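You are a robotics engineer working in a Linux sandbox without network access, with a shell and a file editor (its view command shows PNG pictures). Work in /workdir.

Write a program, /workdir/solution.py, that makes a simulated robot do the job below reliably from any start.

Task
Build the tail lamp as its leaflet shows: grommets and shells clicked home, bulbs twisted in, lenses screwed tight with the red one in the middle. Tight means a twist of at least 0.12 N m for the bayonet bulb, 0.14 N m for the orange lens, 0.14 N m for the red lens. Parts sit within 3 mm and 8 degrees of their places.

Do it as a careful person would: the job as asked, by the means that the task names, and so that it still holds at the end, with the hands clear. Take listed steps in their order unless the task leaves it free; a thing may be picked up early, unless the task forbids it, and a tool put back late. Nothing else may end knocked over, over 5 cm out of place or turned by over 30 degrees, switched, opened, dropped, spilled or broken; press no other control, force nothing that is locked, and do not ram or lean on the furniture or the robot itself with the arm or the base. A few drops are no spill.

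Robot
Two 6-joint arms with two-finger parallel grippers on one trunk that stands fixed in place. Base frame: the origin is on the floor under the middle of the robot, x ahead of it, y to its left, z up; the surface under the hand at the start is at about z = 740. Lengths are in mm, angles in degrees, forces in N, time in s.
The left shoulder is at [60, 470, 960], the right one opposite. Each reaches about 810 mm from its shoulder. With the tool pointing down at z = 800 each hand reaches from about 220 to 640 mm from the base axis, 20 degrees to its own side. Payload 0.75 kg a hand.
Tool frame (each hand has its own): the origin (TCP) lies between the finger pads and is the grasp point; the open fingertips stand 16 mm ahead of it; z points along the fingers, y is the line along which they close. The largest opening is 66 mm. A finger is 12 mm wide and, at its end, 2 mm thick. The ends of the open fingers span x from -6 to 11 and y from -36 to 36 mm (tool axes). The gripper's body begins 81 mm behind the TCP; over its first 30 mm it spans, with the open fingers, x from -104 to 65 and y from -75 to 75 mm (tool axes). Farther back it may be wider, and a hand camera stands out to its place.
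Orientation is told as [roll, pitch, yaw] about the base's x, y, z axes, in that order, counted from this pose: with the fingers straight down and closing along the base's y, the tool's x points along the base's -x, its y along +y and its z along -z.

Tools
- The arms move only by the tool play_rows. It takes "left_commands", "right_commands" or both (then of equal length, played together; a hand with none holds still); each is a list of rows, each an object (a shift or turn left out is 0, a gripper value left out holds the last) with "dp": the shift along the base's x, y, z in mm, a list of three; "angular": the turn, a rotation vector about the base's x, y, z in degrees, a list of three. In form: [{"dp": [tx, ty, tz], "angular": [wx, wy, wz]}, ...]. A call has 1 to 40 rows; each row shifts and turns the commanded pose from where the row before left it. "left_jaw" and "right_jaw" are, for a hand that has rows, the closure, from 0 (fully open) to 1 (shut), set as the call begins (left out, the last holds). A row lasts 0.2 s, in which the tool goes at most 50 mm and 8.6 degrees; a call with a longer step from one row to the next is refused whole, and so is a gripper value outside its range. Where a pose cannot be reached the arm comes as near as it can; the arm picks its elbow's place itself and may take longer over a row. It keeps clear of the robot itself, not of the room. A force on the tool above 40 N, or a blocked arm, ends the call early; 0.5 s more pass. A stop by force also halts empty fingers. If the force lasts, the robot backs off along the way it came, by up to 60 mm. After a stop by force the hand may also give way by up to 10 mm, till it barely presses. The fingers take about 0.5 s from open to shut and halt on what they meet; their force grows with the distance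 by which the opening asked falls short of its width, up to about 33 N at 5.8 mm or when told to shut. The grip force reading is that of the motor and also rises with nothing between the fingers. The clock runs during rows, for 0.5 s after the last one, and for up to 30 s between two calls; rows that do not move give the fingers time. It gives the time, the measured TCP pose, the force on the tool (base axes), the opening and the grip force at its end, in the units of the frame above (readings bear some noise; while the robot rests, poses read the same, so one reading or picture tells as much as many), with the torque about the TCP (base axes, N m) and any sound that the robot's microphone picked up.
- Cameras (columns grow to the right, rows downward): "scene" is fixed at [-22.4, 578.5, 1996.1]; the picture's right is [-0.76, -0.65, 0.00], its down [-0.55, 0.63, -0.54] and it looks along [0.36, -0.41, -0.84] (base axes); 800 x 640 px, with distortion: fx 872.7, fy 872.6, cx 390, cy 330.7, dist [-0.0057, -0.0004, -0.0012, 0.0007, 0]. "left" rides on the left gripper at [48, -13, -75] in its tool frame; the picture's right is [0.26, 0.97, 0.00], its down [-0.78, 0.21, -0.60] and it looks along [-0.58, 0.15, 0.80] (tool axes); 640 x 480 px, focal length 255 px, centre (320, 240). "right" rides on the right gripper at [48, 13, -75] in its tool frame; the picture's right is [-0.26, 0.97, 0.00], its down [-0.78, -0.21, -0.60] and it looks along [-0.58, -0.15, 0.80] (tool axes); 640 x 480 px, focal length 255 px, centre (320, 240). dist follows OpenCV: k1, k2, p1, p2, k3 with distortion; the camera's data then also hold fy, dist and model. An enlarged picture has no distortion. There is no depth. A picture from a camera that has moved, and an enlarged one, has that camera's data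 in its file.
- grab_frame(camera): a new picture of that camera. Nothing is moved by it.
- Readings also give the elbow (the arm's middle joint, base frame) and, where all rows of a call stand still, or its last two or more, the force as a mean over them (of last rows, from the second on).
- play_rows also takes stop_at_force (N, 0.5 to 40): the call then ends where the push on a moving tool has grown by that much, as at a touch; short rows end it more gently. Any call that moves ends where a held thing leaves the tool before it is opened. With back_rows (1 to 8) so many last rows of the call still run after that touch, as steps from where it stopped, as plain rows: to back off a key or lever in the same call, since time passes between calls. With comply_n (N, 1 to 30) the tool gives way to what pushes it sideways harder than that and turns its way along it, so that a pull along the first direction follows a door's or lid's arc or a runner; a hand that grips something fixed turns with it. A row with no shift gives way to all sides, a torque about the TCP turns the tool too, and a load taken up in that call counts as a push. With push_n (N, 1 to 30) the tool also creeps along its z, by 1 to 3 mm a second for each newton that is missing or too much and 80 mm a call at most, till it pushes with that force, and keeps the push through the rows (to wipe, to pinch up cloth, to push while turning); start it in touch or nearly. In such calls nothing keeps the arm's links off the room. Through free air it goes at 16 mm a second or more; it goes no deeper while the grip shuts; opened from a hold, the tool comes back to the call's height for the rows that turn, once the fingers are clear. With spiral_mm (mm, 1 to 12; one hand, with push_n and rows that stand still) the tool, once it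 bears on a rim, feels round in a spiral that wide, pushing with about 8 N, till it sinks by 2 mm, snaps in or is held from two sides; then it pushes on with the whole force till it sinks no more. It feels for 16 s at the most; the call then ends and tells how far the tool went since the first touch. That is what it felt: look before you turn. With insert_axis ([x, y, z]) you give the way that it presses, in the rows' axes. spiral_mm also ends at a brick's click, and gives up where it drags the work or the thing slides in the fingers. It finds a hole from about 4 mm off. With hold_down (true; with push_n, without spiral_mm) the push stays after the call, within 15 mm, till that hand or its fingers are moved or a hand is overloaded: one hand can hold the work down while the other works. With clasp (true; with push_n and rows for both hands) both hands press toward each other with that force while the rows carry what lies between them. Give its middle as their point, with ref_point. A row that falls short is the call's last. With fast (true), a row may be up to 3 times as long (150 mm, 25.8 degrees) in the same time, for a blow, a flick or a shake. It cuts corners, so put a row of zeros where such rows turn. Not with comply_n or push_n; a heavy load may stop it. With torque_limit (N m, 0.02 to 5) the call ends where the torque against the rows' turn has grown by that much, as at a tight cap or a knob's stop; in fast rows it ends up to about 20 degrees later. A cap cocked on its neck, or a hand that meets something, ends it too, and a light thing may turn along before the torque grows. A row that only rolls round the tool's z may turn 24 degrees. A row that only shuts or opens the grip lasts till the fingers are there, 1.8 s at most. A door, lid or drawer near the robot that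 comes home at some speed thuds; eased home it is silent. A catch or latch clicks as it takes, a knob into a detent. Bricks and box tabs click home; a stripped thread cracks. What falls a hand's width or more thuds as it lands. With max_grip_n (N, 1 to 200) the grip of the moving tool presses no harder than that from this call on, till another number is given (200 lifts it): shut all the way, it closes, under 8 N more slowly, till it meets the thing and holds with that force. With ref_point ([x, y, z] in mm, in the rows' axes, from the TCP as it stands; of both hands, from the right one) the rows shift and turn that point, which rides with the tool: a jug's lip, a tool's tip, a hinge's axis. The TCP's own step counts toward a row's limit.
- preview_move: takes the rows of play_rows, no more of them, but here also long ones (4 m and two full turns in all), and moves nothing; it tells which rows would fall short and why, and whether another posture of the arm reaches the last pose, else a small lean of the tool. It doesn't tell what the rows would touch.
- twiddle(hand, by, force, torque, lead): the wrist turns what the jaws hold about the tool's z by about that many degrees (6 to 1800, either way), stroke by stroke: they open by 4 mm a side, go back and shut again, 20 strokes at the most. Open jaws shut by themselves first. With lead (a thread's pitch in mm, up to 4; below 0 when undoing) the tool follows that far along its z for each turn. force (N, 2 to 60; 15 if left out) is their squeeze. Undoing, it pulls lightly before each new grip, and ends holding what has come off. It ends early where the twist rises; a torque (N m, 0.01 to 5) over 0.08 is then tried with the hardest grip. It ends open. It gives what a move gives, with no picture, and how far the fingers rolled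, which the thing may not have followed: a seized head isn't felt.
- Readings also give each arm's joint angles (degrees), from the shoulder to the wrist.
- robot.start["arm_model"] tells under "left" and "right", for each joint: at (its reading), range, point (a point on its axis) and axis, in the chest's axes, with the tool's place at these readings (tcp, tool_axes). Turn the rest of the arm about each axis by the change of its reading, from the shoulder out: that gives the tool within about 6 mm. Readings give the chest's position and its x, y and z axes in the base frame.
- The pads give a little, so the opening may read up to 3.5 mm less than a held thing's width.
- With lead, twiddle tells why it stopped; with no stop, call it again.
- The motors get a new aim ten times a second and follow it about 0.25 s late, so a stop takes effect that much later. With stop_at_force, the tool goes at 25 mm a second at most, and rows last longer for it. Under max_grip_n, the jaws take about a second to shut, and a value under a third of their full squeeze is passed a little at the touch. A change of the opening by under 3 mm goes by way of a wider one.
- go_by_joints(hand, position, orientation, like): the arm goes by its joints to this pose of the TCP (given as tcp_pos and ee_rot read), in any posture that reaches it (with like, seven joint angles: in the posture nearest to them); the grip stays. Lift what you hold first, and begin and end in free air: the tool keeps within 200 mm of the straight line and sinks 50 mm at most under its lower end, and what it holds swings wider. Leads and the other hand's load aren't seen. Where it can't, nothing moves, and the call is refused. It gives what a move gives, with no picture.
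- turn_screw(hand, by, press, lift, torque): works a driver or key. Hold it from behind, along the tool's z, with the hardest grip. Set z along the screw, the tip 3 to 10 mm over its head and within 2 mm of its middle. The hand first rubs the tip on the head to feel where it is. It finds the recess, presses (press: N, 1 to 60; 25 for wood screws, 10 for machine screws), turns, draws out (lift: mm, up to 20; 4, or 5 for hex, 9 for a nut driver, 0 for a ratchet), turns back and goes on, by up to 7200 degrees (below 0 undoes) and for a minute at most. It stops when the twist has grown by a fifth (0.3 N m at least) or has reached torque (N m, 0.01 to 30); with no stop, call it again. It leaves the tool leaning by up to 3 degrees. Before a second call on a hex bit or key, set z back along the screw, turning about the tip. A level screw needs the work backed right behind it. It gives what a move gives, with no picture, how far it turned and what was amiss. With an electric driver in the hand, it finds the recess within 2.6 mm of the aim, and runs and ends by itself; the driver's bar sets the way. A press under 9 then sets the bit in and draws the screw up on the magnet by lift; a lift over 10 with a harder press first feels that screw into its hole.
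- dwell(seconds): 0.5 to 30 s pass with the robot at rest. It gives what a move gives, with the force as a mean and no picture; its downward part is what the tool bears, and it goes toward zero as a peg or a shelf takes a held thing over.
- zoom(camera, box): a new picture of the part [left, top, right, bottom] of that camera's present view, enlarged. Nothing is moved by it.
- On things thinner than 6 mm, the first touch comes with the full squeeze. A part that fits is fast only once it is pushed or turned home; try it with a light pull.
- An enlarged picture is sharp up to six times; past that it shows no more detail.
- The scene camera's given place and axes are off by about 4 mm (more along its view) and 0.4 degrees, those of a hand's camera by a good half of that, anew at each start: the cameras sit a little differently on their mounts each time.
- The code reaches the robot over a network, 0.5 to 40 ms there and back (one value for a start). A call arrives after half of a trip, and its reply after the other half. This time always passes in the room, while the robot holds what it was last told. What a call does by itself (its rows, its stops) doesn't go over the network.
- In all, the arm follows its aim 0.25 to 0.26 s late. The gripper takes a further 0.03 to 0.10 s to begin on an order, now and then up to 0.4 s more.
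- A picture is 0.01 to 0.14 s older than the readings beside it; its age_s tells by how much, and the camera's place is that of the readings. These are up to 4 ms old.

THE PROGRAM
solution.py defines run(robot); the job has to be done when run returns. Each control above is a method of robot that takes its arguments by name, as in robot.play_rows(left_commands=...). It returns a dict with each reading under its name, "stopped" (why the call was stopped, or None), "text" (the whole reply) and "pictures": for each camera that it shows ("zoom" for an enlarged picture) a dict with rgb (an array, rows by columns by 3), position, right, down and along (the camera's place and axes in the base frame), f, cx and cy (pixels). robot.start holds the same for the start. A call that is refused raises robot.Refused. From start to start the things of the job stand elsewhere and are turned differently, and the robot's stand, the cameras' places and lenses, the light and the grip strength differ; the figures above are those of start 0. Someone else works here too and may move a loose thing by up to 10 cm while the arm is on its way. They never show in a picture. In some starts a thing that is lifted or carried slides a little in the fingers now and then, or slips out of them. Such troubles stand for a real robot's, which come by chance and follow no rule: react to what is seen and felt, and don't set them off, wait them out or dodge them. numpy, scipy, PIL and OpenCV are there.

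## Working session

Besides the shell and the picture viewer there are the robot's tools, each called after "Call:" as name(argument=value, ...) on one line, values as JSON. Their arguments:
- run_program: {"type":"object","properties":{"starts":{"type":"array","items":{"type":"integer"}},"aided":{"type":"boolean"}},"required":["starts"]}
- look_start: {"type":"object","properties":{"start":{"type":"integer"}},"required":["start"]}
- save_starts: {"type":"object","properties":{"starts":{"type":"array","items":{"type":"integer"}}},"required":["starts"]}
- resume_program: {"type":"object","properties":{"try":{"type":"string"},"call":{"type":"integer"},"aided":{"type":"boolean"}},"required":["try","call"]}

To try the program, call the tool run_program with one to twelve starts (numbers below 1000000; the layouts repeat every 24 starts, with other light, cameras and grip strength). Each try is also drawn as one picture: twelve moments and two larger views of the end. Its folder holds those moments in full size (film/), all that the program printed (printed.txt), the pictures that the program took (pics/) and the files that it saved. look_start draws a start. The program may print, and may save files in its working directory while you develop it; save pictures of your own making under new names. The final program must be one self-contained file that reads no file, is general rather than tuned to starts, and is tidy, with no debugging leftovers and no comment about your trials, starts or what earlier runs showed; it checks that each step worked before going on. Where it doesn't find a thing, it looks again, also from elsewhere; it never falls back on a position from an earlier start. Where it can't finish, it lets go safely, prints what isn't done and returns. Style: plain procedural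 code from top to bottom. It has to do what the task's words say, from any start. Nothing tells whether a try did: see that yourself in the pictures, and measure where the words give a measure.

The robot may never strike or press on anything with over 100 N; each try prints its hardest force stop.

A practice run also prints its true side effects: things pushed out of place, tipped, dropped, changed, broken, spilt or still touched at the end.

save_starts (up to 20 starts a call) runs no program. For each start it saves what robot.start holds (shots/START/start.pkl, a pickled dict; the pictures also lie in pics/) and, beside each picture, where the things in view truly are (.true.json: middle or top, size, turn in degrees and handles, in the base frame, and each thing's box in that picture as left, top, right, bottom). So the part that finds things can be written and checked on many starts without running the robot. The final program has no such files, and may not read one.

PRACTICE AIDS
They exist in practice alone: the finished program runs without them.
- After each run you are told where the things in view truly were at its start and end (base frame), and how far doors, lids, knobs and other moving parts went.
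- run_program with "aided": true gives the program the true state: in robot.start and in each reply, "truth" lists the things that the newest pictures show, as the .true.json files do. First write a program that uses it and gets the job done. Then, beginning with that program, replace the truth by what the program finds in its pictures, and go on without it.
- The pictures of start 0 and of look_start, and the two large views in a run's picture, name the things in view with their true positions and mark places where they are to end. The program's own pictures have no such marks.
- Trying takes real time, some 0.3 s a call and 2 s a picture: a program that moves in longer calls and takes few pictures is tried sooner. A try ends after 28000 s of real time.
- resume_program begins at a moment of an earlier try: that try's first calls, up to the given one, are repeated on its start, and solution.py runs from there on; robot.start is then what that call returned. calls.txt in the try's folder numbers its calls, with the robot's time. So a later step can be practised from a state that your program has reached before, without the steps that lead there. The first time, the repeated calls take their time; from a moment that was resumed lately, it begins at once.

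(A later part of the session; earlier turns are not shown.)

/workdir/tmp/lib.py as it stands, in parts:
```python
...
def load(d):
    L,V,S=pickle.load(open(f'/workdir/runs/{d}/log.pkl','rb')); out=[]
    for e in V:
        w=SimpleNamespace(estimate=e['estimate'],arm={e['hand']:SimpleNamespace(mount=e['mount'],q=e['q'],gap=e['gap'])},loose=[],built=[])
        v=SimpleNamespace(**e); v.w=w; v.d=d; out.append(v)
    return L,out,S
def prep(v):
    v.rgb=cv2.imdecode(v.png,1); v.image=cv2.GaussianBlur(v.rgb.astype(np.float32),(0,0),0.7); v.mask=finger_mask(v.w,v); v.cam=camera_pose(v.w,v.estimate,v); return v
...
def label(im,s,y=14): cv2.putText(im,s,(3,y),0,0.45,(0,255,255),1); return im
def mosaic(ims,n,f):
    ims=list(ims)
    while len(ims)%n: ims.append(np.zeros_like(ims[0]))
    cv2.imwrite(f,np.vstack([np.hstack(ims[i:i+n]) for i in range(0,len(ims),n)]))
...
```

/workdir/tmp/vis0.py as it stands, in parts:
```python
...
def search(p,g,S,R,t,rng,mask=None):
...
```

```bash
cd /workdir; for s in 26 27 28 29; do echo "== $s"; grep -A6 "dropped on purpose" runs/038_start$s/notes.txt | grep "seated" | cut -c1-150; done; echo; cat runs/033_*/notes.txt runs/030_*/notes.txt | grep "seated?" | sed 's/.*seated? //; s/ \[.*merit//; s/TRUE.*//; s/rivet //; s/orange //; s/red //' | sort -k1,1 -k2,2n | awk '{n[$1]++; if(n[$1]<=8) a[$1]=a[$1]" "$2; all[$1,n[$1]]=$2} END{for(k in a) print k, n[k], a[k], "median", all[k,int(n[k]/2)]}'; sed -n '/^\[271 /,/^\[305 /p' runs/038_start26/notes.txt | grep -v carried | cut -c1-170; sed -n '/^\[273 /,/^\[300 /p' runs/038_start28/notes.txt | grep -v carried | cut -c1-170
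```

```text
== 26
[205 295s] seated? spring [-3.3 -0.1  2.1] merit 1.32 TRUE [495.0, 25.0, 777.0] tilt 0
[278 387s] seated? rivet disc [-1.5  1.3  2.9] merit 1.02 TRUE [495.0, 25.0, 787.0] tilt 0
[495 662s] seated? shell [-8.6  3.6  0.8] merit 0.87 TRUE [495.0, 25.0, 786.0] tilt 0
[609 804s] seated? reflector [-3.3 -3.5 -1. ] merit 0.55 TRUE [495.0, 25.0, 800.0] tilt 0
[717 940s] seated? bulb [-4.5 -2.7 -1.6] merit 1.27 TRUE [495.0, 25.0, 810.0] tilt 0
[814 1102s] seated? orange lens [-6.3  5.3 -0.3] merit 0.52 TRUE [611.0, -176.0, 774.0] tilt 0
== 27
[243 335s] seated? spring [-3.8  0.5  2.1] merit 1.28 TRUE [495.0, 25.0, 777.0] tilt 0
[315 428s] seated? rivet disc [-2.1  1.6  2.7] merit 1.02 TRUE [495.0, 25.0, 787.0] tilt 0
[437 570s] seated? shell [-6.  -0.6  1.5] merit 0.88 TRUE [495.0, 25.0, 786.0] tilt 0
[676 930s] seated? orange lens [-8.3  7.1 -0.2] merit 0.46 TRUE [588.0, -207.0, 774.0] tilt 0
== 28
[207 284s] seated? spring [-3.4  0.2  1.9] merit 1.25 TRUE [495.0, 25.0, 777.0] tilt 0
[280 372s] seated? rivet disc [-2.2  1.5  3.9] merit 1.01 TRUE [495.0, 25.0, 787.0] tilt 0
[488 628s] seated? shell [-8.6  4.2 -0.9] merit 0.80 TRUE [495.0, 25.0, 786.0] tilt 0
[601 764s] seated? reflector [-3.1 -2.7 -0.5] merit 0.64 TRUE [495.0, 25.0, 800.0] tilt 0
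[705 890s] seated? bulb [-1.3 -0.6 -0.3] merit 1.36 TRUE [495.0, 25.0, 810.0] tilt 0
[781 986s] seated? orange lens [-8.9  6.9  0. ] merit 0.69 TRUE [495.0, 107.0, 804.0] tilt 0
== 29
[202 287s] seated? spring [-3.3  0.2  2.2] merit 1.28 TRUE [495.0, 25.0, 777.0] tilt 0
[271 375s] seated? rivet disc [-1.3  1.   3.2] merit 0.97 TRUE [495.0, 25.0, 787.0] tilt 0
[476 634s] seated? shell [-8.4  3.5  0.2] merit 0.87 TRUE [495.0, 25.0, 786.0] tilt 0
[620 866s] seated? reflector [-3.  -3.5  0.8] merit 0.56 TRUE [495.0, 25.0, 800.0] tilt 0
[726 1000s] seated? bulb [-4.2 -2.3 -1.3] merit 1.15 TRUE [464.0, -97.0, 784.0] tilt 0
[949 1814s] seated? orange lens [-7.6  5.1 -0.4] merit 0.52 TRUE [495.0, 107.0, 804.0] tilt 0

reflector 61  1.08 1.17 1.20 1.21 1.23 1.23 1.24 1.24 median 1.46
bulb 60  1.23 1.24 1.24 1.28 1.28 1.28 1.29 1.30 median 1.37
shell 60  1.56 1.60 1.61 1.63 1.64 1.65 1.65 1.65 median 1.71
lens 62  0.41 0.52 0.58 1.65 1.74 1.81 1.85 1.85 median 1.93
spring 64  1.28 1.30 1.30 1.31 1.32 1.32 1.35 1.35 median 1.57
disc 60  1.63 1.64 1.65 1.66 1.66 1.66 1.67 1.67 median 1.73
grommet 56  0.19 0.24 0.25 0.25 0.25 0.27 0.34 0.88 median 1.50
[271 381s] TROUBLE dropped on purpose at [458.6 289.5 826. ]
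[272 381s] LOST rivet disc [460.3 288.2 827.9] [('brown rivet disc', [458.0, 286.0, 751.0], 0, -71.0), ('brown rivet disc', [495.0, 25.0, 787.0], 0, -109.0), ('brown rive
[277 387s] over left 0 plate 0.91
[278 387s] seated? rivet disc [-1.5  1.3  2.9] merit 1.02 TRUE [495.0, 25.0, 787.0] tilt 0
[283 393s] stray? rivet disc [460.5 290.4 748.3] 0 0 score 0.75 merit 1.79
[285 398s] locate rivet disc left tilt 2 2 [460.4 288.6 747.7] [-0.  -1.7  2.4] merit 1.78 0 0 TRUE [458.0, 286.0, 751.0] tilt 0
[287 402s] at part 748 [ 0.1 -0.4 11.3] 9.8
[290 407s] locate rivet disc left tilt 2 2 [460.5 288.1 747.9] [ 0.  -0.6 -0.1] merit 1.74 0 0 TRUE [458.0, 286.0, 751.0] tilt 0
[295 413s] at part 748 [0.  0.2 2.9] 9.1
[298 417s] locate rivet disc left tilt 2 2 [460.6 287.8 748.1] [ 0.1 -0.2  0.1] merit 1.74 0 0 TRUE [458.0, 286.0, 751.0] tilt 0
[304 424s] at part 748 [ 1.6 -0.3  2.8] 7.8
[307 429s] locate rivet disc left tilt 2 2 [461.  287.4 747.9] [ 0.4 -0.5 -0.1] merit 1.74 0 0 TRUE [459.0, 285.0, 751.0] tilt 0
[313 436s] at part 748 [1.2 0.1 3.1] 8.0
[316 440s] locate rivet disc left tilt 2 2 [461.3 287.5 748.1] [0.4 0.1 0.1] merit 1.76 0 0 TRUE [459.0, 285.0, 751.0] tilt 0
[320 446s] at part 748 [0.6 0.2 2.9] 6.9
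[323 450s] locate rivet disc left tilt 2 2 [462.2 286.9 748.2] [ 0.8 -0.5  0.2] merit 1.76 0 0 TRUE [460.0, 284.0, 751.0] tilt 0
[328 456s] at part 748 [ 0.2 -0.5  2.7] 6.9
[331 460s] locate rivet disc left tilt 2 2 [462.9 286.6 748.1] [ 0.7 -0.3  0.1] merit 1.76 0 0 TRUE [461.0, 284.0, 751.0] tilt 0
[336 467s] at part 748 [ 0.4 -0.6  2.8] 7.1
[337 468s] TROUBLE no rivet disc could be picked up
[342 475s] locate rivet disc left tilt 2 2 [464.2 286.2 748.1] [ 1.3 -0.4  0.1] merit 1.74 0 0 TRUE [462.0, 284.0, 751.0] tilt 0
[349 483s] at part 748 [ 1.3 -0.5  3. ] 8.9
[352 487s] locate rivet disc left tilt 2 2 [464.2 286.  748.2] [ 0.  -0.2  0.2] merit 1.73 0 0 TRUE [462.0, 284.0, 751.0] tilt 0
[358 495s] at part 748 [ 1.2 -0.5  3. ] 6.3
[361 499s] locate rivet disc left tilt 2 2 [464.  286.3 748.2] [-0.3  0.3  0.2] merit 1.77 0 0 TRUE [462.0, 284.0, 751.0] tilt 0
[366 505s] at part 748 [0.2 0.5 2.5] 11.8
[369 509s] locate rivet disc left tilt 2 2 [464.5 285.8 747.9] [ 0.6 -0.5 -0.1] merit 1.77 0 0 TRUE [462.0, 283.0, 751.0] tilt 0
[373 515s] at part 748 [ 0.6 -0.4  3.2] 6.4
[376 519s] locate rivet disc left tilt 2 2 [466.3 285.3 748. ] [ 1.8 -0.4 -0. ] merit 1.73 0 0 TRUE [464.0, 283.0, 751.0] tilt 0
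[382 526s] at part 748 [ 1.  -0.9  2.9] 9.0
[385 530s] locate rivet disc left tilt 2 2 [466.3 284.9 748.1] [-0.  -0.4  0.1] merit 1.74 0 0 TRUE [464.0, 282.0, 751.0] tilt 0
[389 536s] at part 748 [-0.3 -0.   3.1] 6.3
[392 540s] locate rivet disc left tilt 2 2 [466.6 284.8 748.3] [ 0.3 -0.   0.3] merit 1.74 0 0 TRUE [464.0, 282.0, 751.0] tilt 0
[399 548s] at part 748 [ 1.2 -0.3  2.8] 10.0
[400 550s] TROUBLE no rivet disc could be picked up
[400 550s] GIVEN UP rivet disc
[403 555s] ==== STEP 10 put_in shell -82.0
[405 558s] locate shell left tilt 29 29 [539.5 275.6 750.7] [ 5.4 -1.5  2.7] merit 1.61 0 0 TRUE [537.0, 272.0, 767.0] tilt 0
[412 565s] at part 748 [ 0.1  0.3 -0.7] 1.9
[413 566s] shut 30.0 [-0.6 -0.9 -0.3] 0.6
[416 573s] plate 0.96 tilt 29.0 q [50.7 59.1 39.7 -0.1 52.2 -1.9]
[417 573s] held shell near [-1.1 -0.   1.1 -0.3 -0.6] 0.001 1.55 far [-1.2 -0.   1.2 -0.3 -0.6] -0.001 1.55
[423 579s] held shell near [-0.   0.   0.   0.1 -0.1] 0.000 1.58 far [-0.   0.   0.   0.1 -0.1] -0.000 1.59
[423 579s]   sink [-0.2  0.7 25.6] 0.7 29.8
[424 580s]   sink [ 0.1  0.6 23.6] 0.7 29.8
[425 581s]   sink [ 0.7 -0.4 21.2] 1.1 29.8
[426 582s]   sink [ 1.1 -1.  20.6] 0.1 29.8
[427 582s]   sink [-0.3  0.1 17.3] 1.0 29.8
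[428 583s]   sink [-0.7  0.3 16.4] 0.7 29.8
[429 584s]   sink [-0.4  0.8 12.7] 0.8 29.8
[430 585s]   sink [ 0.5 -0.2 12.2] 1.1 29.8
[431 586s]   sink [ 1.1 -0.8 11.8] 1.6 29.8
[432 587s]   sink [0.2 0.5 8.7] 0.4 29.8
[433 588s]   sink [-0.8  0.9  4.6] 1.0 29.8
[434 589s]   sink [ 0.5 -0.6  5.1] 0.7 29.8
[435 590s]   sink [ 0.3 -0.5  2.3] 0.7 29.8
[436 590s]   sink [0.4 0.5 0.1] 0.4 29.8
[437 592s] HEARD snap
[437 592s]   push [  1.  -81.3   0.3] 2.6
[440 595s] seated? shell [-0.5  0.2  1. ] merit 1.61 TRUE [495.0, -57.0, 786.0] tilt 0
[440 595s] ==== STEP 11 click_home shell -82.0
[440 595s] ==== STEP 12 put_in shell 0.0
[442 600s] locate shell left tilt 14 14 [519.6 331.7 750. ] [ 4.2 -1.2  2. ] merit 1.54 0 0 TRUE [518.0, 329.0, 767.0] tilt 0
[449 607s] at part 748 [-0.7  0.3 -0.9] 1.1
[450 609s] shut 30.5 [-0.7  0.3 -0.8] -0.5
[453 615s] plate 0.94 tilt 14.0 q [45.9 53.9 46.  -0.2 65.9 -1.8]
[454 615s] held shell near [-0.   0.1  0.4 -0.8  0.3] 0.002 1.62 far [-0.3  0.   0.8 -0.9  0.3] -0.002 1.63
[460 620s] held shell near [-0.1 -0.   0.2  0.  -0. ] 0.001 1.56 far [ 0.   0.  -0.  -0.1 -0. ] 0.003 1.57
[460 620s]   sink [-0.2  0.4 23.5] 0.1 30.5
[461 622s]   sink [ 0.5 -0.2 22.2] -0.1 30.5
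[462 622s]   sink [ 0.9 -0.6 21.9] 0.0 30.5
[463 623s]   sink [-0.3  0.3 19.4] 0.5 30.5
[464 624s]   sink [-0.6  0.9 16.2] 0.4 30.5
[465 625s]   sink [-0.5  1.1 13.6] 0.6 30.5
[466 626s]   sink [-0.1  0.6 11.6] -0.4 30.5
[467 627s]   sink [ 0.1  0.1 10.3] 0.7 30.5
[468 628s]   sink [-0.3 -0.8  7.4] 0.4 30.5
[469 629s]   sink [ 0.1 -0.9  6.9] 2.7 30.5
[470 630s]   sink [ 0.1 -1.   5.2] 0.8 30.5
[471 631s]   sink [0.4 0.7 0.4] 0.5 30.5
[472 632s]   push [0.6 0.6 1.6] 3.2
[473 633s] HEARD snap
[473 633s]   push [0.8 0.6 0.4] 4.9
[476 636s] seated? shell [0.2 0.1 1.2] merit 1.72 TRUE [495.0, 25.0, 786.0] tilt 0
[476 636s] ==== STEP 13 click_home shell 0.0
[476 636s] ==== STEP 14 put_in shell 82.0
[478 641s] locate shell left tilt 2 2 [499.4 388.  750.4] [ 6.  -2.5  2.4] merit 1.53 0 0 TRUE [498.0, 386.0, 767.0] tilt 0
[483 647s] at part 748 [ 0.3 -0.8  0.7] 0.7
[484 648s] shut 30.8 [ 0.6 -1.1  0.8] -0.3
[488 656s] TROUBLE dropped on purpose at [498.5 299.6 826. ]
[489 656s] LOST shell [499.4 297.9 847.3] [('holder shell', [497.0, 296.0, 767.0], 0, -71.0), ('holder shell', [495.0, 25.0, 786.0], 0, -78.0), ('holder shell', [495.0, -
[494 662s] over left 0 plate 0.91
[495 662s] seated? shell [-8.6  3.6  0.8] merit 0.87 TRUE [495.0, 25.0, 786.0] tilt 0
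[499 668s] locate shell left tilt 2 2 [498.  299.2 749.7] [0.1 0.7 1.7] merit 1.77 0 0 TRUE [497.0, 296.0, 767.0] tilt 0
[506 675s] at part 748 [ 0.3  0.  -1.2] 2.3
[507 677s] shut 30.1 [ 0.6 -0.9 -0.8] -0.1
[510 682s] plate 0.94 tilt 2.0 q [39.8 50.2 51.9 -0.1 75.4 -1.9]
[511 682s] held shell near [ 0.5  0.1  0.   0.1 -0.3] -0.000 1.57 far [ 0.5  0.1 -0.   0.1 -0.3] 0.000 1.57
[516 687s] held shell near [-0.  0.  0.  0. -0.] 0.000 1.54 far [-0.  0.  0.  0. -0.] -0.000 1.54
[516 687s]   sink [-0.2  0.2 24.9] 1.5 30.1
[517 688s]   sink [ 0.2 -0.4 23.5] 1.2 30.1
[518 689s]   sink [-0.6  0.4 19.9] 1.1 30.1
[519 690s]   sink [-1.3  1.1 15.3] 0.9 30.1
[520 690s]   sink [-1.8  1.4 12.8] 0.8 30.1
[521 691s]   sink [-0.6 -0.2 11.5] 0.9 30.1
[522 692s]   sink [-0.3 -0.4  9.3] -0.3 30.1
[523 693s]   sink [ 0.7 -1.4  8.6] 1.5 30.1
[524 694s]   sink [ 0.4 -1.2  6.6] 1.9 30.1
[525 695s]   sink [ 0.2 -0.3  5.2] 0.4 30.1
[526 696s]   sink [-0.3  0.   3.2] 1.0 30.1
[527 697s]   sink [0.1 0.3 0.7] 0.6 30.1
[528 698s]   sink [ 0.3  0.1 -0.5] 2.0 30.1
[529 699s]   push [ 0.1 82.1  1.3] 3.9
[530 700s] HEARD snap
[530 700s]   push [ 0.2 82.6  0.3] 5.6
[533 703s] seated? shell [-0.1 -0.3  1.3] merit 1.77 TRUE [495.0, 107.0, 786.0] tilt 0
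[533 703s] ==== STEP 15 click_home shell 82.0
[533 703s] ==== STEP 16 put_in reflector 82.0
[536 713s] locate reflector right tilt 44 44 [ 581.6 -377.1  740.1] [0.9 1.9 0.1] merit 1.19 0 0 TRUE [576.0, -381.0, 747.0] tilt 0
[540 718s] at part 740.0 [ 0.3 -0.4  1.1] 2.0
[541 720s] shut 42.1 [1.6 0.  1.7] 0.4
[545 729s] plate 0.98 tilt 44.0 q [53.1 61.  40.8 -1.5 36.  -1. ]
[546 729s] held reflector near [ 0.6 -0.3  0.8  0.6  3.3] 0.001 1.19 far [ 0.1 -0.2  1.   0.7  3.2] -0.001 1.19
[554 736s] held reflector near [ 0.2 -0.  -0.  -0.1  0. ] 0.001 1.19 far [ 0.2  0.  -0.1 -0.1 -0.1] 0.001 1.20
[554 736s]   sink [ 0.1 -0.1  3.8] 0.5 42.3
[555 737s]   sink [-0.6  0.8  2.1] 1.4 42.3
[556 738s]   sink [-0.   1.2  2.2] 1.4 42.3
[557 738s]   sink [0.4 0.4 1.2] 1.1 42.3
[558 739s]   sink [0.6 0.1 0.9] 0.8 42.3
[559 740s]   sink [ 0.7 -0.2 -0.8] 2.3 42.3
[562 743s] seated? reflector [0.6 0.6 0.5] merit 1.17 TRUE [495.0, 107.0, 800.0] tilt 0
[562 743s] ==== STEP 17 put_in reflector 0.0
[564 747s] locate reflector right tilt 26 26 [ 575.9 -136.5  740.4] [-0.9  0.8  0.4] merit 1.53 0 0 TRUE [573.0, -140.0, 747.0] tilt 0
[570 756s] at part 740.0 [0.2 0.4 1.2] 1.6
[571 758s] shut 41.9 [0.4 0.9 1.3] -0.5
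[575 764s] plate 0.84 tilt 26.0 q [48.7 55.8 44.  -1.1 56.3 -1.1]
[576 764s] held reflector near [ 0.9 -0.1 -0.4  0.5 -0.4] -0.002 1.02 far [ 1.  -0.2 -0.5  0.6 -0.3] -0.002 1.01
[582 770s] held reflector near [ 0.2 -0.1 -0.3  0.2  0.4] -0.002 1.08 far [ 0.9 -0.1 -0.9 -0.   0.2] 0.003 1.07
[582 770s]   sink [0.  0.2 3.4] 0.5 42.2
[583 771s]   sink [0.1 0.2 2.7] 0.5 42.2
[584 772s]   sink [0.5 0.5 0.9] 0.2 42.2
[585 772s]   sink [1.  0.9 0.9] 1.1 42.2
[586 773s]   sink [1.  0.8 0.7] 2.5 42.2
[587 774s]   sink [ 0.3 -0.3 -2. ] 1.2 42.2
[590 777s] seated? reflector [ 0.  -0.   0.6] merit 1.37 TRUE [495.0, 25.0, 800.0] tilt 0
[590 777s] ==== STEP 18 put_in reflector -82.0
[592 781s] locate reflector right tilt 11 11 [ 539.  -241.7  740.3] [-0.   0.7  0.3] merit 1.58 0 0 TRUE [535.0, -244.0, 747.0] tilt 0
[597 787s] at part 740.0 [-0.5 -0.2  0.6] 1.6
[598 789s] shut 40.8 [-0.3 -0.1  0.6] 0.3
[602 797s] TROUBLE dropped on purpose at [ 529.8 -203.2  826. ]
[603 797s] LOST reflector [ 528.3 -202.7  836.8] [('chrome reflector', [495.0, 25.0, 800.0], 0, -98.0), ('chrome reflector', [524.0, -205.0, 747.0], 0, -113.0)]
[608 804s] over right 6 plate 0.97
[609 804s] seated? reflector [-3.3 -3.5 -1. ] merit 0.55 TRUE [495.0, 25.0, 800.0] tilt 0
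[613 810s] locate reflector right tilt 11 11 [ 527.8 -202.6  740.3] [-0.3  0.5  0.3] merit 1.57 0 0 TRUE [524.0, -205.0, 747.0] tilt 0
[620 818s] at part 740.0 [0.5 0.5 0.9] 1.2
[621 820s] shut 42.0 [ 0.1 -0.2  0.6] -0.2
[625 826s] plate 0.98 tilt 11.0 q [43.4 52.  47.2 -1.1 71.3 -1.5]
[626 826s] held reflector near [-0.1 -0.2 -0.  -0.6  0.1] 0.000 1.25 far [-0.1 -0.2 -0.  -0.6  0.1] -0.000 1.25
[631 831s] held reflector near [-0.   0.   0.   0.   0.1] 0.000 1.22 far [-0.   0.   0.1  0.1  0.1] 0.000 1.22
[631 831s]   sink [-0.1  0.2  5.1] 0.3 41.8
[632 832s]   sink [-0.6 -0.8  2. ] 2.4 41.8
[633 833s]   sink [-0.2 -0.5 -2. ] -0.3 41.8
[636 836s] seated? reflector [ 0.  -0.3  0.3] merit 1.50 TRUE [495.0, -57.0, 800.0] tilt 0
[636 836s] ==== STEP 19 put_in bulb 82.0
[638 841s] locate bulb right tilt 44 44 [ 424.9 -276.3  744.7] [3.6 3.9 0.7] merit 1.35 0 0 TRUE [419.0, -281.0, 762.0] tilt 0
[643 848s] at part 744 [ 0.5 -0.4  0.7] 2.7
[644 850s] shut 17.3 [ 1.9 -0.2  1.3] -0.2
[648 858s] plate 0.98 tilt 44.0 q [52.8 59.9 39.7 -1.1 38.6 -1.3]
[649 858s] held bulb near [ 0.7 -0.2  0.1 -0.   2.2] 0.010 1.40 far [ 0.8 -0.2  0.   0.   2.2] 0.012 1.38
[659 867s] held bulb near [-0.2  0.1  0.1 -0.3  0.4] 0.008 1.37 far [ 0.2 -0.1 -0.1 -0.3  0.1] 0.013 1.36
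[659 867s]   sink [-0.5 -0.7  7.2] 0.5 17.6
[660 868s]   sink [ 0.4 -0.   6.1] 1.7 17.6
[661 869s]   sink [ 0.5 -0.   6. ] 1.6 17.6
[662 870s]   sink [1.2 1.4 5.3] 2.5 17.6
[663 871s]   sink [ 0.5 -0.7  2.6] 1.3 17.6
[664 872s]   sink [ 0.1 -1.1 -1. ] 0.7 17.6
[665 872s] held bulb near [ 1.4 -0.3 -0.3 -4.5 -0.2] 0.010 1.08 far [ 0.3 -0.2 -0.3 -7.2  0.2] 0.009 1.09
[665 872s]   sink [ 2.4  1.4 -1.3] 0.7 17.6
[668 875s] seated? bulb [0.9 0.7 0.9] merit 1.38 TRUE [405.0, -193.0, 762.0] tilt 0
[668 875s] ==== STEP 20 put_in bulb 0.0
[670 880s] locate bulb right tilt 26 26 [ 416.8 -232.2  743.3] [ 2.7  3.3 -0.7] merit 1.56 0 0 TRUE [413.0, -237.0, 762.0] tilt 0
[676 888s] at part 744 [ 0.7 -0.1  1. ] 0.1
[677 890s] shut 17.4 [-1.   1.1  1.5] 0.4
[681 897s] plate 0.82 tilt 26.0 q [48.8 54.9 43.4 -1.2 57.9 -1.1]
[682 897s] held bulb near [ 0.8 -0.2 -0.   0.3  0.3] 0.009 1.43 far [-0.4 -0.1  0.5 -1.6  0.5] 0.009 1.43
[686 901s] held bulb near [-0.3 -0.3  0.  -0.5 -1. ] 0.011 1.37 far [ 0.1 -0.1 -0.3 -0.4  0.2] 0.015 1.35
[686 901s]   sink [-0.4 -0.1  9.2] 1.2 17.4
[687 902s]   sink [-0.3 -0.1  8.4] 0.8 17.4
[688 903s]   sink [0.5 0.3 6.7] 1.2 17.4
[689 904s]   sink [ 0.4 -0.1  5.6] 2.4 17.4
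[690 905s]   sink [ 1.1 -0.2  4.7] 2.8 17.4
[691 906s]   sink [ 1.3 -0.   4.4] 3.4 17.4
[692 907s]   sink [1.3 0.1 4. ] 3.9 17.4
[693 908s]   sink [ 0.  -1.3 -0.3] 2.3 17.4
[694 908s] held bulb near [ 0.1  0.1 -0.1 -0.8 -0.1] 0.008 0.93 far [-0.4  0.3 -0.1 -8.2  1.6] 0.013 1.11
< truncated lines 230-321 >
...51.0] tilt 0
[346 462s] at part 748 [ 1.8 -1.6  5.5] 6.4
[349 466s] locate rivet disc left tilt 2 2 [504.6 246.7 746.1] [-0.1  0.4 -1.9] merit 1.82 0 0 TRUE [502.0, 248.0, 751.0] tilt 0
[352 471s] at part 748 [ 2.8  0.2 11.7] 9.1
[355 475s] locate rivet disc left tilt 2 2 [505.2 246.5 745.9] [ 0.8 -0.2 -2.1] merit 1.81 0 0 TRUE [503.0, 248.0, 751.0] tilt 0
[360 481s] at part 748 [ 0.7 -1.6  5.3] 6.2
[363 485s] locate rivet disc left tilt 2 2 [505.1 246.8 746.1] [ 0.1  0.3 -1.9] merit 1.83 0 0 TRUE [503.0, 248.0, 751.0] tilt 0
[369 493s] at part 748 [ 1.9 -1.4  4.5] 7.9
[372 497s] locate rivet disc left tilt 2 2 [505.3 247.4 746.2] [ 0.3  0.7 -1.8] merit 1.83 0 0 TRUE [503.0, 249.0, 751.0] tilt 0
[375 501s] at part 748 [ 2.   0.4 11.4] 9.6
[378 505s] locate rivet disc left tilt 2 2 [505.8 247.2 745.8] [ 0.5 -0.3 -2.2] merit 1.78 0 0 TRUE [503.0, 249.0, 751.0] tilt 0
[383 511s] at part 748 [ 1.5 -1.6  5.5] 7.5
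[384 513s] TROUBLE no rivet disc could be picked up
[384 513s] GIVEN UP rivet disc
[387 518s] ==== STEP 10 put_in shell -82.0
[389 521s] locate shell left tilt 32 32 [550.8 208.4 748.7] [-0.6  2.   0.7] merit 1.61 0 0 TRUE [549.0, 210.0, 767.0] tilt 0
[396 528s] at part 748 [-0.5  0.7 -1.2] 2.0
[397 529s] shut 30.0 [ 0.5  0.3 -0.5] 0.0
[400 536s] plate 0.99 tilt 32.0 q [49.9 56.8 44.6  1.5 48.  -2.8]
[401 536s] held shell near [0.6 0.2 0.1 0.1 0.6] 0.002 1.50 far [0.3 0.1 0.4 0.  0.6] -0.001 1.52
[414 546s] held shell near [-0.1 -0.   0.1  0.1 -0. ] 0.001 1.52 far [-0.2 -0.   0.1  0.  -0. ] 0.000 1.53
[414 546s]   sink [ 0.2 -0.8 22.1] 0.2 30.0
[415 547s]   sink [ 0.5 -0.1 21.5] 0.8 30.0
[416 548s]   sink [ 0.7 -0.3 21.1] 2.1 30.0
[417 549s]   sink [ 0.3  1.2 17.4] 0.9 30.0
[418 549s]   sink [-0.4  1.2 14.4] 0.1 30.0
[419 550s]   sink [ 0.9 -0.3 14.8] 1.1 30.0
[420 551s]   sink [ 0.4 -0.5 14.1] 1.1 30.0
[421 552s]   sink [ 0.7 -0.7 12.7] 1.8 30.0
[422 553s]   sink [-1.2  1.   8.5] 1.1 30.0
[423 553s]   sink [-0.9  1.2  6.5] 0.4 30.0
[424 554s]   sink [-0.9  0.6  3.8] -0.3 30.0
[425 555s]   sink [ 1.2 -0.8  5.1] 1.2 30.0
[426 555s]   sink [ 0.8 -1.1  4.9] 1.6 30.0
[427 556s]   sink [ 0.3 -0.5  3.6] 0.4 30.0
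[428 557s]   sink [-0.2  0.3  1.1] 1.5 30.0
[429 558s]   sink [-0.2  0.1  0. ] 1.4 30.0
[430 559s]   push [ -0.5 -82.    1.5] 3.2
[431 560s] HEARD snap
[431 560s]   push [ -0.4 -81.6   0.8] 8.0
[434 564s] seated? shell [0.1 0.2 1. ] merit 1.67 TRUE [495.0, -57.0, 786.0] tilt 0
[434 564s] ==== STEP 11 click_home shell -82.0
[434 564s] ==== STEP 12 put_in shell 0.0
[436 568s] locate shell left tilt 14 14 [569.1 326.8 747.4] [ 2.3  1.3 -0.6] merit 1.63 0 0 TRUE [568.0, 329.0, 767.0] tilt 0
[441 574s] at part 748 [ 0.  -0.4  1.1] 0.4
[442 575s] shut 30.5 [-0.6 -0.6  1. ] -0.5
[445 582s] plate 0.96 tilt 14.0 q [45.1 55.7 42.2  1.3 70.  -2.2]
[446 582s] held shell near [-0.1  0.1 -0.1 -0.2 -0.4] -0.000 1.62 far [ 0.   0.1 -0.2 -0.2 -0.4] 0.001 1.62
[452 587s] held shell near [ 0.   0.  -0.  -0.1 -0. ] -0.000 1.58 far [ 0.2  0.1 -0.3 -0.  -0. ] 0.003 1.59
[452 587s]   sink [-0.1  0.3 23.8] 0.1 30.5
[453 588s]   sink [-0.1  0.1 23.7] 1.5 30.5
[454 589s]   sink [ 0.4 -0.3 23.4] 0.8 30.5
[455 590s]   sink [ 0.2 -0.1 20.2] 1.1 30.5
[456 591s]   sink [ 0.2 -0.4 18.5] 1.3 30.5
[457 592s]   sink [ 0.5 -0.5 16.8] 0.0 30.5
[458 592s]   sink [-1.1  0.8 12.8] -0.2 30.5
[459 593s]   sink [-0.  -0.1 11.9] 0.7 30.5
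[460 594s]   sink [ 0.3 -0.3  9.9] 1.7 30.5
[461 595s]   sink [ 0.7 -0.5  8.3] 1.8 30.5
[462 596s]   sink [-0.7  0.7  3.1] 0.0 30.5
[463 597s]   sink [-0.5  1.   2.1] 0.5 30.5
[464 598s]   sink [ 0.1  0.4 -0.2] 1.9 30.5
[465 599s] HEARD snap
[465 599s]   push [0.1 0.2 0.5] 5.2
[468 602s] seated? shell [-0.2  0.5  0.7] merit 1.74 TRUE [495.0, 25.0, 786.0] tilt 0
[468 602s] ==== STEP 13 click_home shell 0.0
[468 602s] ==== STEP 14 put_in shell 82.0
[470 605s] locate shell left tilt 2 2 [559.5 267.8 747.9] [-0.7  2.7 -0.1] merit 1.68 0 0 TRUE [558.0, 270.0, 767.0] tilt 0
[476 612s] at part 748 [-0.7 -0.  -0.2] 0.8
[477 613s] shut 29.7 [ 0.8  0.8 -0.4] -0.3
[481 622s] TROUBLE dropped on purpose at [543.8 226.  826. ]
[482 622s] LOST shell [545.3 225.3 849.1] [('holder shell', [495.0, 25.0, 786.0], 0, -129.0), ('holder shell', [542.0, 229.0, 767.0], 0, -98.0), ('holder shell', [495.0, 
[487 628s] over left 0 plate 0.87
[488 628s] seated? shell [-8.6  4.2 -0.9] merit 0.80 TRUE [495.0, 25.0, 786.0] tilt 0
[492 634s] locate shell left tilt 2 2 [543.8 226.9 748.5] [-1.  -0.1  0.5] merit 1.71 0 0 TRUE [542.0, 229.0, 767.0] tilt 0
[500 641s] at part 748 [-0.5  0.5 -3.1] 0.1
[501 643s] shut 29.4 [-0.2  0.2 -3.1] 0.3
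[504 648s] plate 0.89 tilt 2.0 q [39.4 51.5 49.8  0.9 78.2 -2.3]
[505 648s] held shell near [ 0.4  0.1 -0.2  0.5  0. ] -0.001 1.44 far [ 0.5  0.2 -0.4  0.5  0. ] 0.000 1.44
[509 651s] held shell near [ 0.  -0.  -0.1 -0.1 -0. ] -0.000 1.49 far [ 0.1  0.  -0.3 -0.   0. ] 0.001 1.49
[509 651s]   sink [ 0.6  0.1 25.6] 0.2 29.4
[510 652s]   sink [ 1.2 -0.4 25.4] 1.3 29.4
[511 653s]   sink [-0.  -0.4 24. ] 0.8 29.4
[512 654s]   sink [-0.9  0.1 21.3] 0.9 29.4
[513 655s]   sink [ 1.  -0.3 20.6] 1.3 29.4
[514 656s]   sink [ 0.4  0.2 17.7] 1.2 29.4
[515 657s]   sink [-0.8  0.5 12.6] 1.6 29.4
[516 657s]   sink [-1.6  1.1  9.5] 0.5 29.4
[517 658s]   sink [ 0.8 -0.2  9.4] 1.1 29.4
[518 659s]   sink [ 1.2 -0.4  7. ] 0.0 29.4
[519 660s]   sink [0.6 0.2 6.3] 1.3 29.4
[520 660s]   sink [-0.   0.5  4.2] 0.9 29.4
[521 661s]   sink [-0.2  0.6  2.3] 1.4 29.4
[522 662s]   sink [-0.1  0.3  0.3] 2.2 29.4
[523 663s]   push [ 0.6 82.1  2.1] 5.2
[524 664s] HEARD snap
[524 664s]   push [ 0.3 82.4  1. ] 8.5
[527 668s] seated? shell [-0.2  0.5  1.5] merit 1.76 TRUE [495.0, 107.0, 786.0] tilt 0
[527 668s] ==== STEP 15 click_home shell 82.0
[527 668s] ==== STEP 16 put_in reflector 82.0
[530 677s] locate reflector right tilt 41 41 [ 546.6 -383.6  739.5] [-0.7  0.8 -0.5] merit 1.29 0 0 TRUE [548.0, -381.0, 747.0] tilt 0
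[535 683s] at part 740.0 [-0.8 -0.   0.2] 1.6
[536 685s] shut 41.9 [0.1 1.1 1.4] -0.4
[540 694s] plate 0.94 tilt 41.0 q [52.8 60.2 40.6  1.3 36.9  0.5]
[541 694s] held reflector near [ 0.9 -0.5 -0.   0.6  1.9] 0.000 1.07 far [ 0.2 -0.2  0.5  0.2  1.4] -0.002 1.13
[547 699s] held reflector near [-0.  -0.1  0.1 -0.2  0.6] 0.000 1.20 far [-0.3 -0.   0.2 -0.2  0.6] -0.002 1.21
[547 699s]   sink [-0.3 -0.   5.6] 1.6 42.0
[548 700s]   sink [-0.1  0.1  2.7] 1.5 42.0
[549 701s]   sink [-0.2 -0.   0.8] 2.8 42.0
[550 702s]   sink [0.2 0.3 0.6] 2.6 42.0
[553 705s] seated? reflector [0.4 0.3 0.7] merit 1.27 TRUE [495.0, 107.0, 800.0] tilt 0
[553 705s] ==== STEP 17 put_in reflector 0.0
[555 709s] locate reflector right tilt 23 23 [ 604.1 -201.8  739.4] [-0.2  0.4 -0.6] merit 1.63 0 0 TRUE [604.0, -199.0, 747.0] tilt 0
[562 718s] at part 740.0 [-0.8 -0.5  0.5] 0.9
[563 719s] shut 40.6 [-1.6 -0.  -0.7] 0.2
[567 726s] plate 0.95 tilt 23.0 q [48.5 54.3 45.5  1.3 55.4  0.3]
[568 726s] held reflector near [-2.6  0.3 -1.2 -1.   0.5] 0.000 0.58 far [ 0.1 -0.2 -6.3  2.8 -0.1] -0.004 1.09
[573 730s] held reflector near [ 0.4 -0.1 -0.4 -0.2  0. ] -0.002 1.03 far [ 0.3 -0.1 -0.3 -0.1  0.1] -0.002 1.05
[574 731s]   sink [-0.2 -0.1  2.5] -0.5 41.2
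[575 732s]   sink [-0.7 -0.6  2.1] -0.6 41.2
[576 733s]   sink [-0.1  0.3  0.3] -0.2 41.2
[579 736s] seated? reflector [0.6 0.1 0.5] merit 1.51 TRUE [495.0, 25.0, 800.0] tilt 0
[579 736s] ==== STEP 18 put_in reflector -82.0
[581 739s] locate reflector right tilt 8 8 [ 517.7 -201.1  739.7] [-0.6  0.2 -0.3] merit 1.56 0 0 TRUE [518.0, -198.0, 747.0] tilt 0
[589 748s] at part 740.0 [-0.4 -0.7 -0.6] 1.7
[590 749s] shut 41.5 [ 0.8  1.2 -0.3] -0.5
[594 758s] TROUBLE dropped on purpose at [ 513.1 -173.8  826. ]
[595 758s] LOST reflector [ 514.6 -173.4  837.3] [('chrome reflector', [495.0, 25.0, 800.0], 0, -85.0), ('chrome reflector', [513.0, -173.0, 747.0], 0, -80.0), ('chrome r
[600 764s] over right 3 plate 0.99
[601 764s] seated? reflector [-3.1 -2.7 -0.5] merit 0.64 TRUE [495.0, 25.0, 800.0] tilt 0
[605 770s] locate reflector right tilt 8 8 [ 513.2 -175.3  739.7] [-0.8  0.1 -0.3] merit 1.50 0 0 TRUE [513.0, -173.0, 747.0] tilt 0
[612 778s] at part 740.0 [-0.8  0.4 -0.7] 1.7
[613 780s] shut 40.9 [ 0.7  0.8 -0.5] -0.1
[617 786s] plate 0.98 tilt 8.0 q [43.4 52.8 46.1  1.2 72.   0.6]
[618 786s] held reflector near [ 0.2 -0.2  0.2 -0.1 -0. ] 0.002 1.26 far [ 0.1 -0.1  0.4 -0.4  0.4] -0.001 1.33
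[623 790s] held reflector near [-0.1  0.1  0.1 -0.   0.1] 0.001 1.33 far [-0.2  0.   0.3  0.2 -0.3] -0.000 1.30
[623 790s]   sink [-0.7 -0.2  5.4] 1.3 41.1
[624 791s]   sink [-0.6 -1.   3.4] 1.3 41.1
[625 792s]   sink [ 0.7 -0.1  1.3] 0.5 41.1
[626 792s]   sink [1.2 0.3 1.2] 3.0 41.2
[627 793s]   sink [ 0.6 -0.3  0.3] 1.1 41.2
[630 796s] seated? reflector [0.2 0.3 0.4] merit 1.44 TRUE [495.0, -57.0, 800.0] tilt 0
[630 796s] ==== STEP 19 put_in bulb 82.0
[632 801s] locate bulb right tilt 41 41 [ 425.4 -253.   743.8] [-1.   2.5 -0.2] merit 1.52 0 0 TRUE [426.0, -208.0, 762.0] tilt 0
[637 808s] at part 744 [ 0.  -0.1 -0.1] 1.6
[638 809s] shut 16.9 [0.6 0.2 0.9] 1.2
[642 817s] plate 0.96 tilt 41.0 q [52.8 58.6 40.8  1.4 38.2  0.5]
[643 817s] held bulb near [-0.5 -0.2  1.   0.4  0.9] 0.003 1.44 far [-0.3 -0.1  0.8  0.3  1.7] 0.005 1.44
[647 821s] held bulb near [ 0.  -0.  -0.1 -0.4 -0.1] 0.003 1.42 far [-0.1  0.1  0.  -0.4  0.2] 0.002 1.41
[647 821s]   sink [ 0.2 -0.1  8.6] 1.9 17.5
[648 822s]   sink [-0.3 -0.4  6.2] 1.5 17.5
[649 823s]   sink [ 0.  -0.   5.8] 2.3 17.5
[650 824s]   sink [ 1.1 -0.1  2.5] 1.5 17.5
[651 824s]   sink [ 0.5 -0.6  1.1] 1.6 17.5
[652 825s]   sink [ 0.4 -0.3 -0.5] 1.1 17.5
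[653 825s] held bulb near [ 1.5  0.  -0.9 -0.9  1.6] 0.019 1.26 far [ 0.3  0.  -0.2 -1.4  0.6] 0.009 1.29
[653 825s]   sink [ 1.9  0.9 -1.4] 1.1 17.5
[656 829s] seated? bulb [1.3 1.1 1. ] merit 1.39 TRUE [427.0, -163.0, 762.0] tilt 0
[656 829s] ==== STEP 20 put_in bulb 0.0
[658 833s] locate bulb right tilt 23 23 [ 427.2 -163.   742.9] [-0.5  2.3 -1.1] merit 1.28 0 0 TRUE [427.0, -163.0, 762.0] tilt 0
[663 839s] at part 744 [-0.8 -0.2  0.4] 0.9
[664 841s] shut 17.1 [-0.7 -1.2  0.1] 1.4
[668 848s] plate 0.94 tilt 23.0 q [48.7 53.5 44.4  1.  58.1  0.9]
[669 848s] held bulb near [-1.6 -0.1  0.1 -0.2  2.8] 0.004 1.34 far [-2.5 -0.1  0.2 -2.6  2.7] 0.011 1.38
[674 852s] held bulb near [-0.2 -0.4  0.  -0.3 -1.4] 0.006 1.25 far [-1.1 -0.1  0.3 -2.5 -0.3] 0.010 1.43
[674 852s]   sink [ 0.1 -0.4 10.4] 1.5 17.5
[675 853s]   sink [-0.4 -1.1  9. ] 0.3 17.5
[676 854s]   sink [0.9 1.6 7.3] 1.7 17.5
[677 855s]   sink [0.5 1.3 6.6] 0.8 17.5
[678 856s]   sink [-0.1 -1.2  6. ] 3.2 17.5
[679 856s]   sink [-0.  -0.9  5.6] 1.4 17.5
[680 857s]   sink [ 0.7 -0.   4.6] 1.8 17.5
[681 858s]   sink [ 1.1 -0.3  1.4] 2.3 17.5
[682 859s]   sink [ 1.1  0.3 -0.1] 1.7 17.5
[683 859s] held bulb near [ 0.7 -0.1 -0.8 -0.5 -0.3] 0.016 1.13 far [ 0.9 -0.  -1.4 -4.8  1.5] 0.014 0.99
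[683 859s]   sink [ 1.8  0.9 -0.9] 1.7 17.5
[686 862s] seated? bulb [2.3 1.8 1.6] merit 1.42 TRUE [495.0, 25.0, 810.0] tilt 0
[686 862s] ==== STEP 21 put_in bulb -82.0
[688 866s] locate bulb right tilt 8 8 [ 426.1 -210.4  745. ] [-0.7  0.8  1. ] merit 1.34 0 0 TRUE [426.0, -208.0, 762.0] tilt 0
[693 873s] at part 744 [0.2 0.1 0.8] 2.1
[694 875s] shut 17.7 [-1.  -0.8  0.7] -0.3
[698 884s] TROUBLE dropped on purpose at [ 461.4 -133.7  845.9]
[699 884s] LOST bulb [ 461.  -134.7  872.6] [('bayonet bulb', [495.0, 25.0, 810.0], 0, -121.0), ('bayonet bulb', [699.0, -187.0, 749.0], 85, -168.0)]
[704 890s] over right 3 plate 0.97
[705 890s] seated? bulb [-1.3 -0.6 -0.3] merit 1.36 TRUE [495.0, 25.0, 810.0] tilt 0
[705 890s] ==== STEP 22 tighten bulb 82.0
[705 890s] ==== STEP 23 tighten bulb 0.0
[705 890s] ==== STEP 24 tighten bulb -82.0
[705 890s] ==== STEP 25 put_in orange lens 82.0
[707 894s] locate orange lens right tilt 41 41 [ 718.7 -235.5  739.6] [ 0.1 -0.5 -0.4] merit 1.92 0 0 TRUE [719.0, -231.0, 774.0] tilt 0
[714 902s] at part 740.0 [-0.3  0.8 -0. ] 0.7
[715 903s] shut 55.8 [-0.5 -0.7 -0.5] 0.3
[718 911s] plate 1.00 tilt 41.0 q [ 50.8  58.5  39.2  13.3  41.1 -17.7]
[719 911s] held orange lens near [-0.3 -0.1 -0.3  0.5 -0.3] -0.002 1.54 far [-0.1 -0.1 -0.6  0.6 -0.2] -0.000 1.54
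[727 918s] held orange lens near [ 0.2 -0.1 -0.1  0.1 -0.1] -0.001 1.59 far [ 0.9 -0.1 -0.5  0.7  0. ] 0.004 1.57
[727 918s]   sink [ 0.1 -0.4  5.6] 0.7 55.8
[728 919s]   sink [ 0.5 -0.5  4.3] 0.4 55.8
[729 920s]   sink [ 0.2 -0.4  1.5] 0.7 55.8
[730 921s]   sink [ 0.4 -0.3  0.1] 0.8 55.8
[733 924s] seated? orange lens [0.1 0.2 0.4] merit 1.94 TRUE [495.0, 107.0, 804.0] tilt 0
[733 924s] ==== STEP 26 put_in red lens 0.0
[735 928s] locate red lens right tilt 32 32 [ 651.4 -106.7  739.4] [-0.   0.7 -0.6] merit 1.94 0 0 TRUE [651.0, -103.0, 774.0] tilt 0
[743 936s] at part 740.0 [-0.7 -0.2 -0.7] 0.3
[744 938s] shut 55.7 [1.2 0.4 1.7] 0.6
[747 944s] plate 0.95 tilt 32.0 q [48.6 46.2 58.8  1.7 41.5  0.4]
[748 944s] held red lens near [ 1.5 -0.3  1.2  0.5  0.2] 0.002 1.64 far [ 1.3 -0.2  1.4  0.5  0.3] -0.000 1.65
[757 952s] held red lens near [-0.1  0.   0.  -0.  -0. ] 0.001 1.64 far [-0.1  0.1  0.1 -0.1  0.1] 0.000 1.64
[757 952s]   sink [-0.2 -0.6  5.5] 0.0 55.7
[758 953s]   sink [-0.6 -0.4  2.8] 1.3 55.7
[759 954s]   sink [ 0.2 -1.3 -1.5] 1.6 55.7
[762 958s] seated? red lens [ 0.2 -0.   0.3] merit 1.94 TRUE [495.0, 25.0, 804.0] tilt 0
[762 958s] ==== STEP 27 put_in orange lens -82.0
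[764 962s] locate orange lens right tilt 8 8 [ 652.9 -361.9  738.9] [ 0.3  0.5 -1.1] merit 1.95 0 0 TRUE [495.0, 107.0, 804.0] tilt 0
[769 969s] at part 740.0 [ 0.1 -0.3  1.1] 0.1
[770 970s] shut 55.2 [ 0.9 -0.6  2.1] -1.1
[773 977s] HEARD thud
[774 980s] TROUBLE dropped on purpose at [ 589.7 -242.5  855.9]
[775 980s] LOST orange lens [ 589.1 -243.2  900.7] [('orange lens', [495.0, 107.0, 804.0], 0, -6.0), ('bayonet bulb', [699.0, -187.0, 749.0], 85, -168.0), ('red lens', [4
[780 986s] over right 4 plate 0.98
[781 986s] seated? orange lens [-8.9  6.9  0. ] merit 0.69 TRUE [495.0, 107.0, 804.0] tilt 0
[787 1000s] locate orange lens right tilt 8 8 [ 590.3 -243.   739. ] [ 0.4 -0.4 -1. ] merit 1.95 0 0 TRUE [495.0, 107.0, 804.0] tilt 0
[794 1007s] at part 740.0 [0.1 0.1 0.5] 2.1
[795 1009s] shut 55.8 [ 0.7 -0.5  1.2] 0.2
[798 1015s] plate 0.98 tilt 8.0 q [43.6 51.2 43.6  1.4 75.8  0.6]
[799 1015s] held orange lens near [ 0.4 -0.2  0.3  0.1 -0.2] 0.004 1.75 far [ 0.2 -0.1  0.8  0.  -0.1] 0.001 1.75
[808 1023s] held orange lens near [-0.1  0.   0.1 -0.   0. ] 0.003 1.77 far [-0.3  0.1  0.5 -0.1  0.1] 0.000 1.76
[808 1023s]   sink [-0.4  0.4  3.4] -0.3 55.8
[809 1024s]   sink [-0.8  0.1  0.9] -0.4 55.8
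[810 1025s]   sink [-0.7  0.1  0.8] 0.2 55.8
[811 1026s]   sink [1.9 1.4 0.9] 2.2 55.8
[812 1027s]   sink [ 1.4  0.2 -0.2] 0.4 55.8
[815 1030s] seated? orange lens [ 0.1 -0.1  0.1] merit 1.96 TRUE [495.0, 107.0, 804.0] tilt 0
[815 1030s] ==== STEP 28 tighten orange lens -82.0
[815 1030s] ==== STEP 29 tighten red lens 0.0
[815 1030s] ==== STEP 30 tighten orange lens 82.0
[815 1030s] ALL DONE
```

```bash
cd /workdir; cat > tmp/t2.py <<'EOF'
exec(open('/workdir/tmp/lib.py').read())
ims=[]
for d,ns in (('038_start28',(207,None,705,686,None)),('038_start26',(205,None,717,668,285))):
    L,V,S=load(d)
    seated=[v for v in V if 'check_seated' in v.caller]
    for n in ns:
        if n is None: v=[v for v in seated if v.n<ns[0]][-1] if len(ims)%5==1 else [v for v in V if 'grasp' in v.caller and 280<v.n<292 and v.box][0]
        else: v=[v for v in V if v.n==n][0]
        prep(v); ims.append(label(cv2.resize(v.rgb[...,::-1],(320,240)),'%s %d'%(d[-2:],v.n)))
mosaic([(255*(i/255.)**0.6).astype(np.uint8) for i in ims],5,'/workdir/tmp/m.png')
EOF
python3 tmp/t2.py
```

```text
(no output)
```

View /workdir/tmp/m.png

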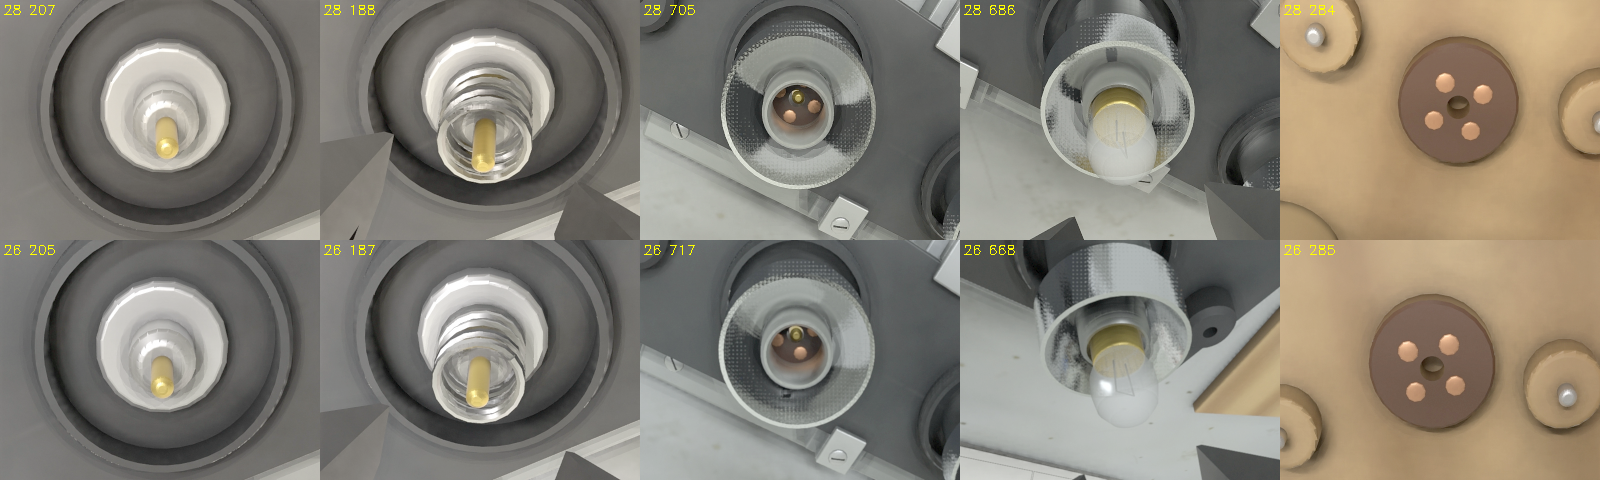

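```bash
cd /workdir; cat > tmp/t3.py <<'EOF'
import re,glob,numpy as np,collections
D=collections.defaultdict(list)
for f in glob.glob('/workdir/runs/03[03]_*/notes.txt')+glob.glob('/workdir/runs/027_*/notes.txt'):
    for l in open(f):
        m=re.search(r'seated\? (.*) \[(.*?)\] merit (\S+)',l)
        if m and float(m[3])>0.95: v=np.array(m[2].split(),float); D[m[1].split()[-1]].append((np.hypot(*v[:2]),v[2],float(m[3])))
np.set_printoptions(precision=2,suppress=True,linewidth=200)
for k,v in D.items():
    v=np.array(v); print(k,len(v),'xy top',np.sort(v[:,0])[-6:],'z',np.sort(v[:,1])[[0,1,len(v)//2,-2,-1]],'m-d/5',np.sort(v[:,2]-v[:,0]/5)[:5])
EOF
python3 tmp/t3.py
```

```text
grommet 68 xy top [0.6  0.64 0.72 0.73 0.86 5.82] z [-0.5 -0.4  0.5  1.1  1.2] m-d/5 [-0.12  1.19  1.28  1.31  1.32]
spring 97 xy top [3.04 3.05 3.32 3.61 4.89 5.47] z [-2.7 -2.5  0.1  1.4  1.6] m-d/5 [0.23 0.3  0.63 0.73 0.76]
disc 93 xy top [1.28 1.28 1.3  1.39 1.41 1.61] z [-0.6 -0.5 -0.   1.5  1.9] m-d/5 [1.35 1.37 1.4  1.4  1.42]
shell 93 xy top [0.54 0.58 0.58 0.67 0.99 1.08] z [0.7 0.7 1.3 2.6 3.1] m-d/5 [1.42 1.5  1.5  1.5  1.54]
reflector 94 xy top [0.95 1.03 1.03 1.03 1.22 2.52] z [-0.1  0.1  0.6  1.4  1.7] m-d/5 [0.58 0.93 1.03 1.05 1.06]
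bulb 93 xy top [1.78 1.84 1.84 1.94 2.   2.4 ] z [-1.  -0.7  0.7  2.6  3. ] m-d/5 [0.98 0.99 0.99 1.   1.  ]
lens 92 xy top [0.85 0.91 1.   1.08 1.12 1.43] z [-0.4 -0.4  0.2  1.6  1.6] m-d/5 [1.36 1.59 1.59 1.59 1.69]
```

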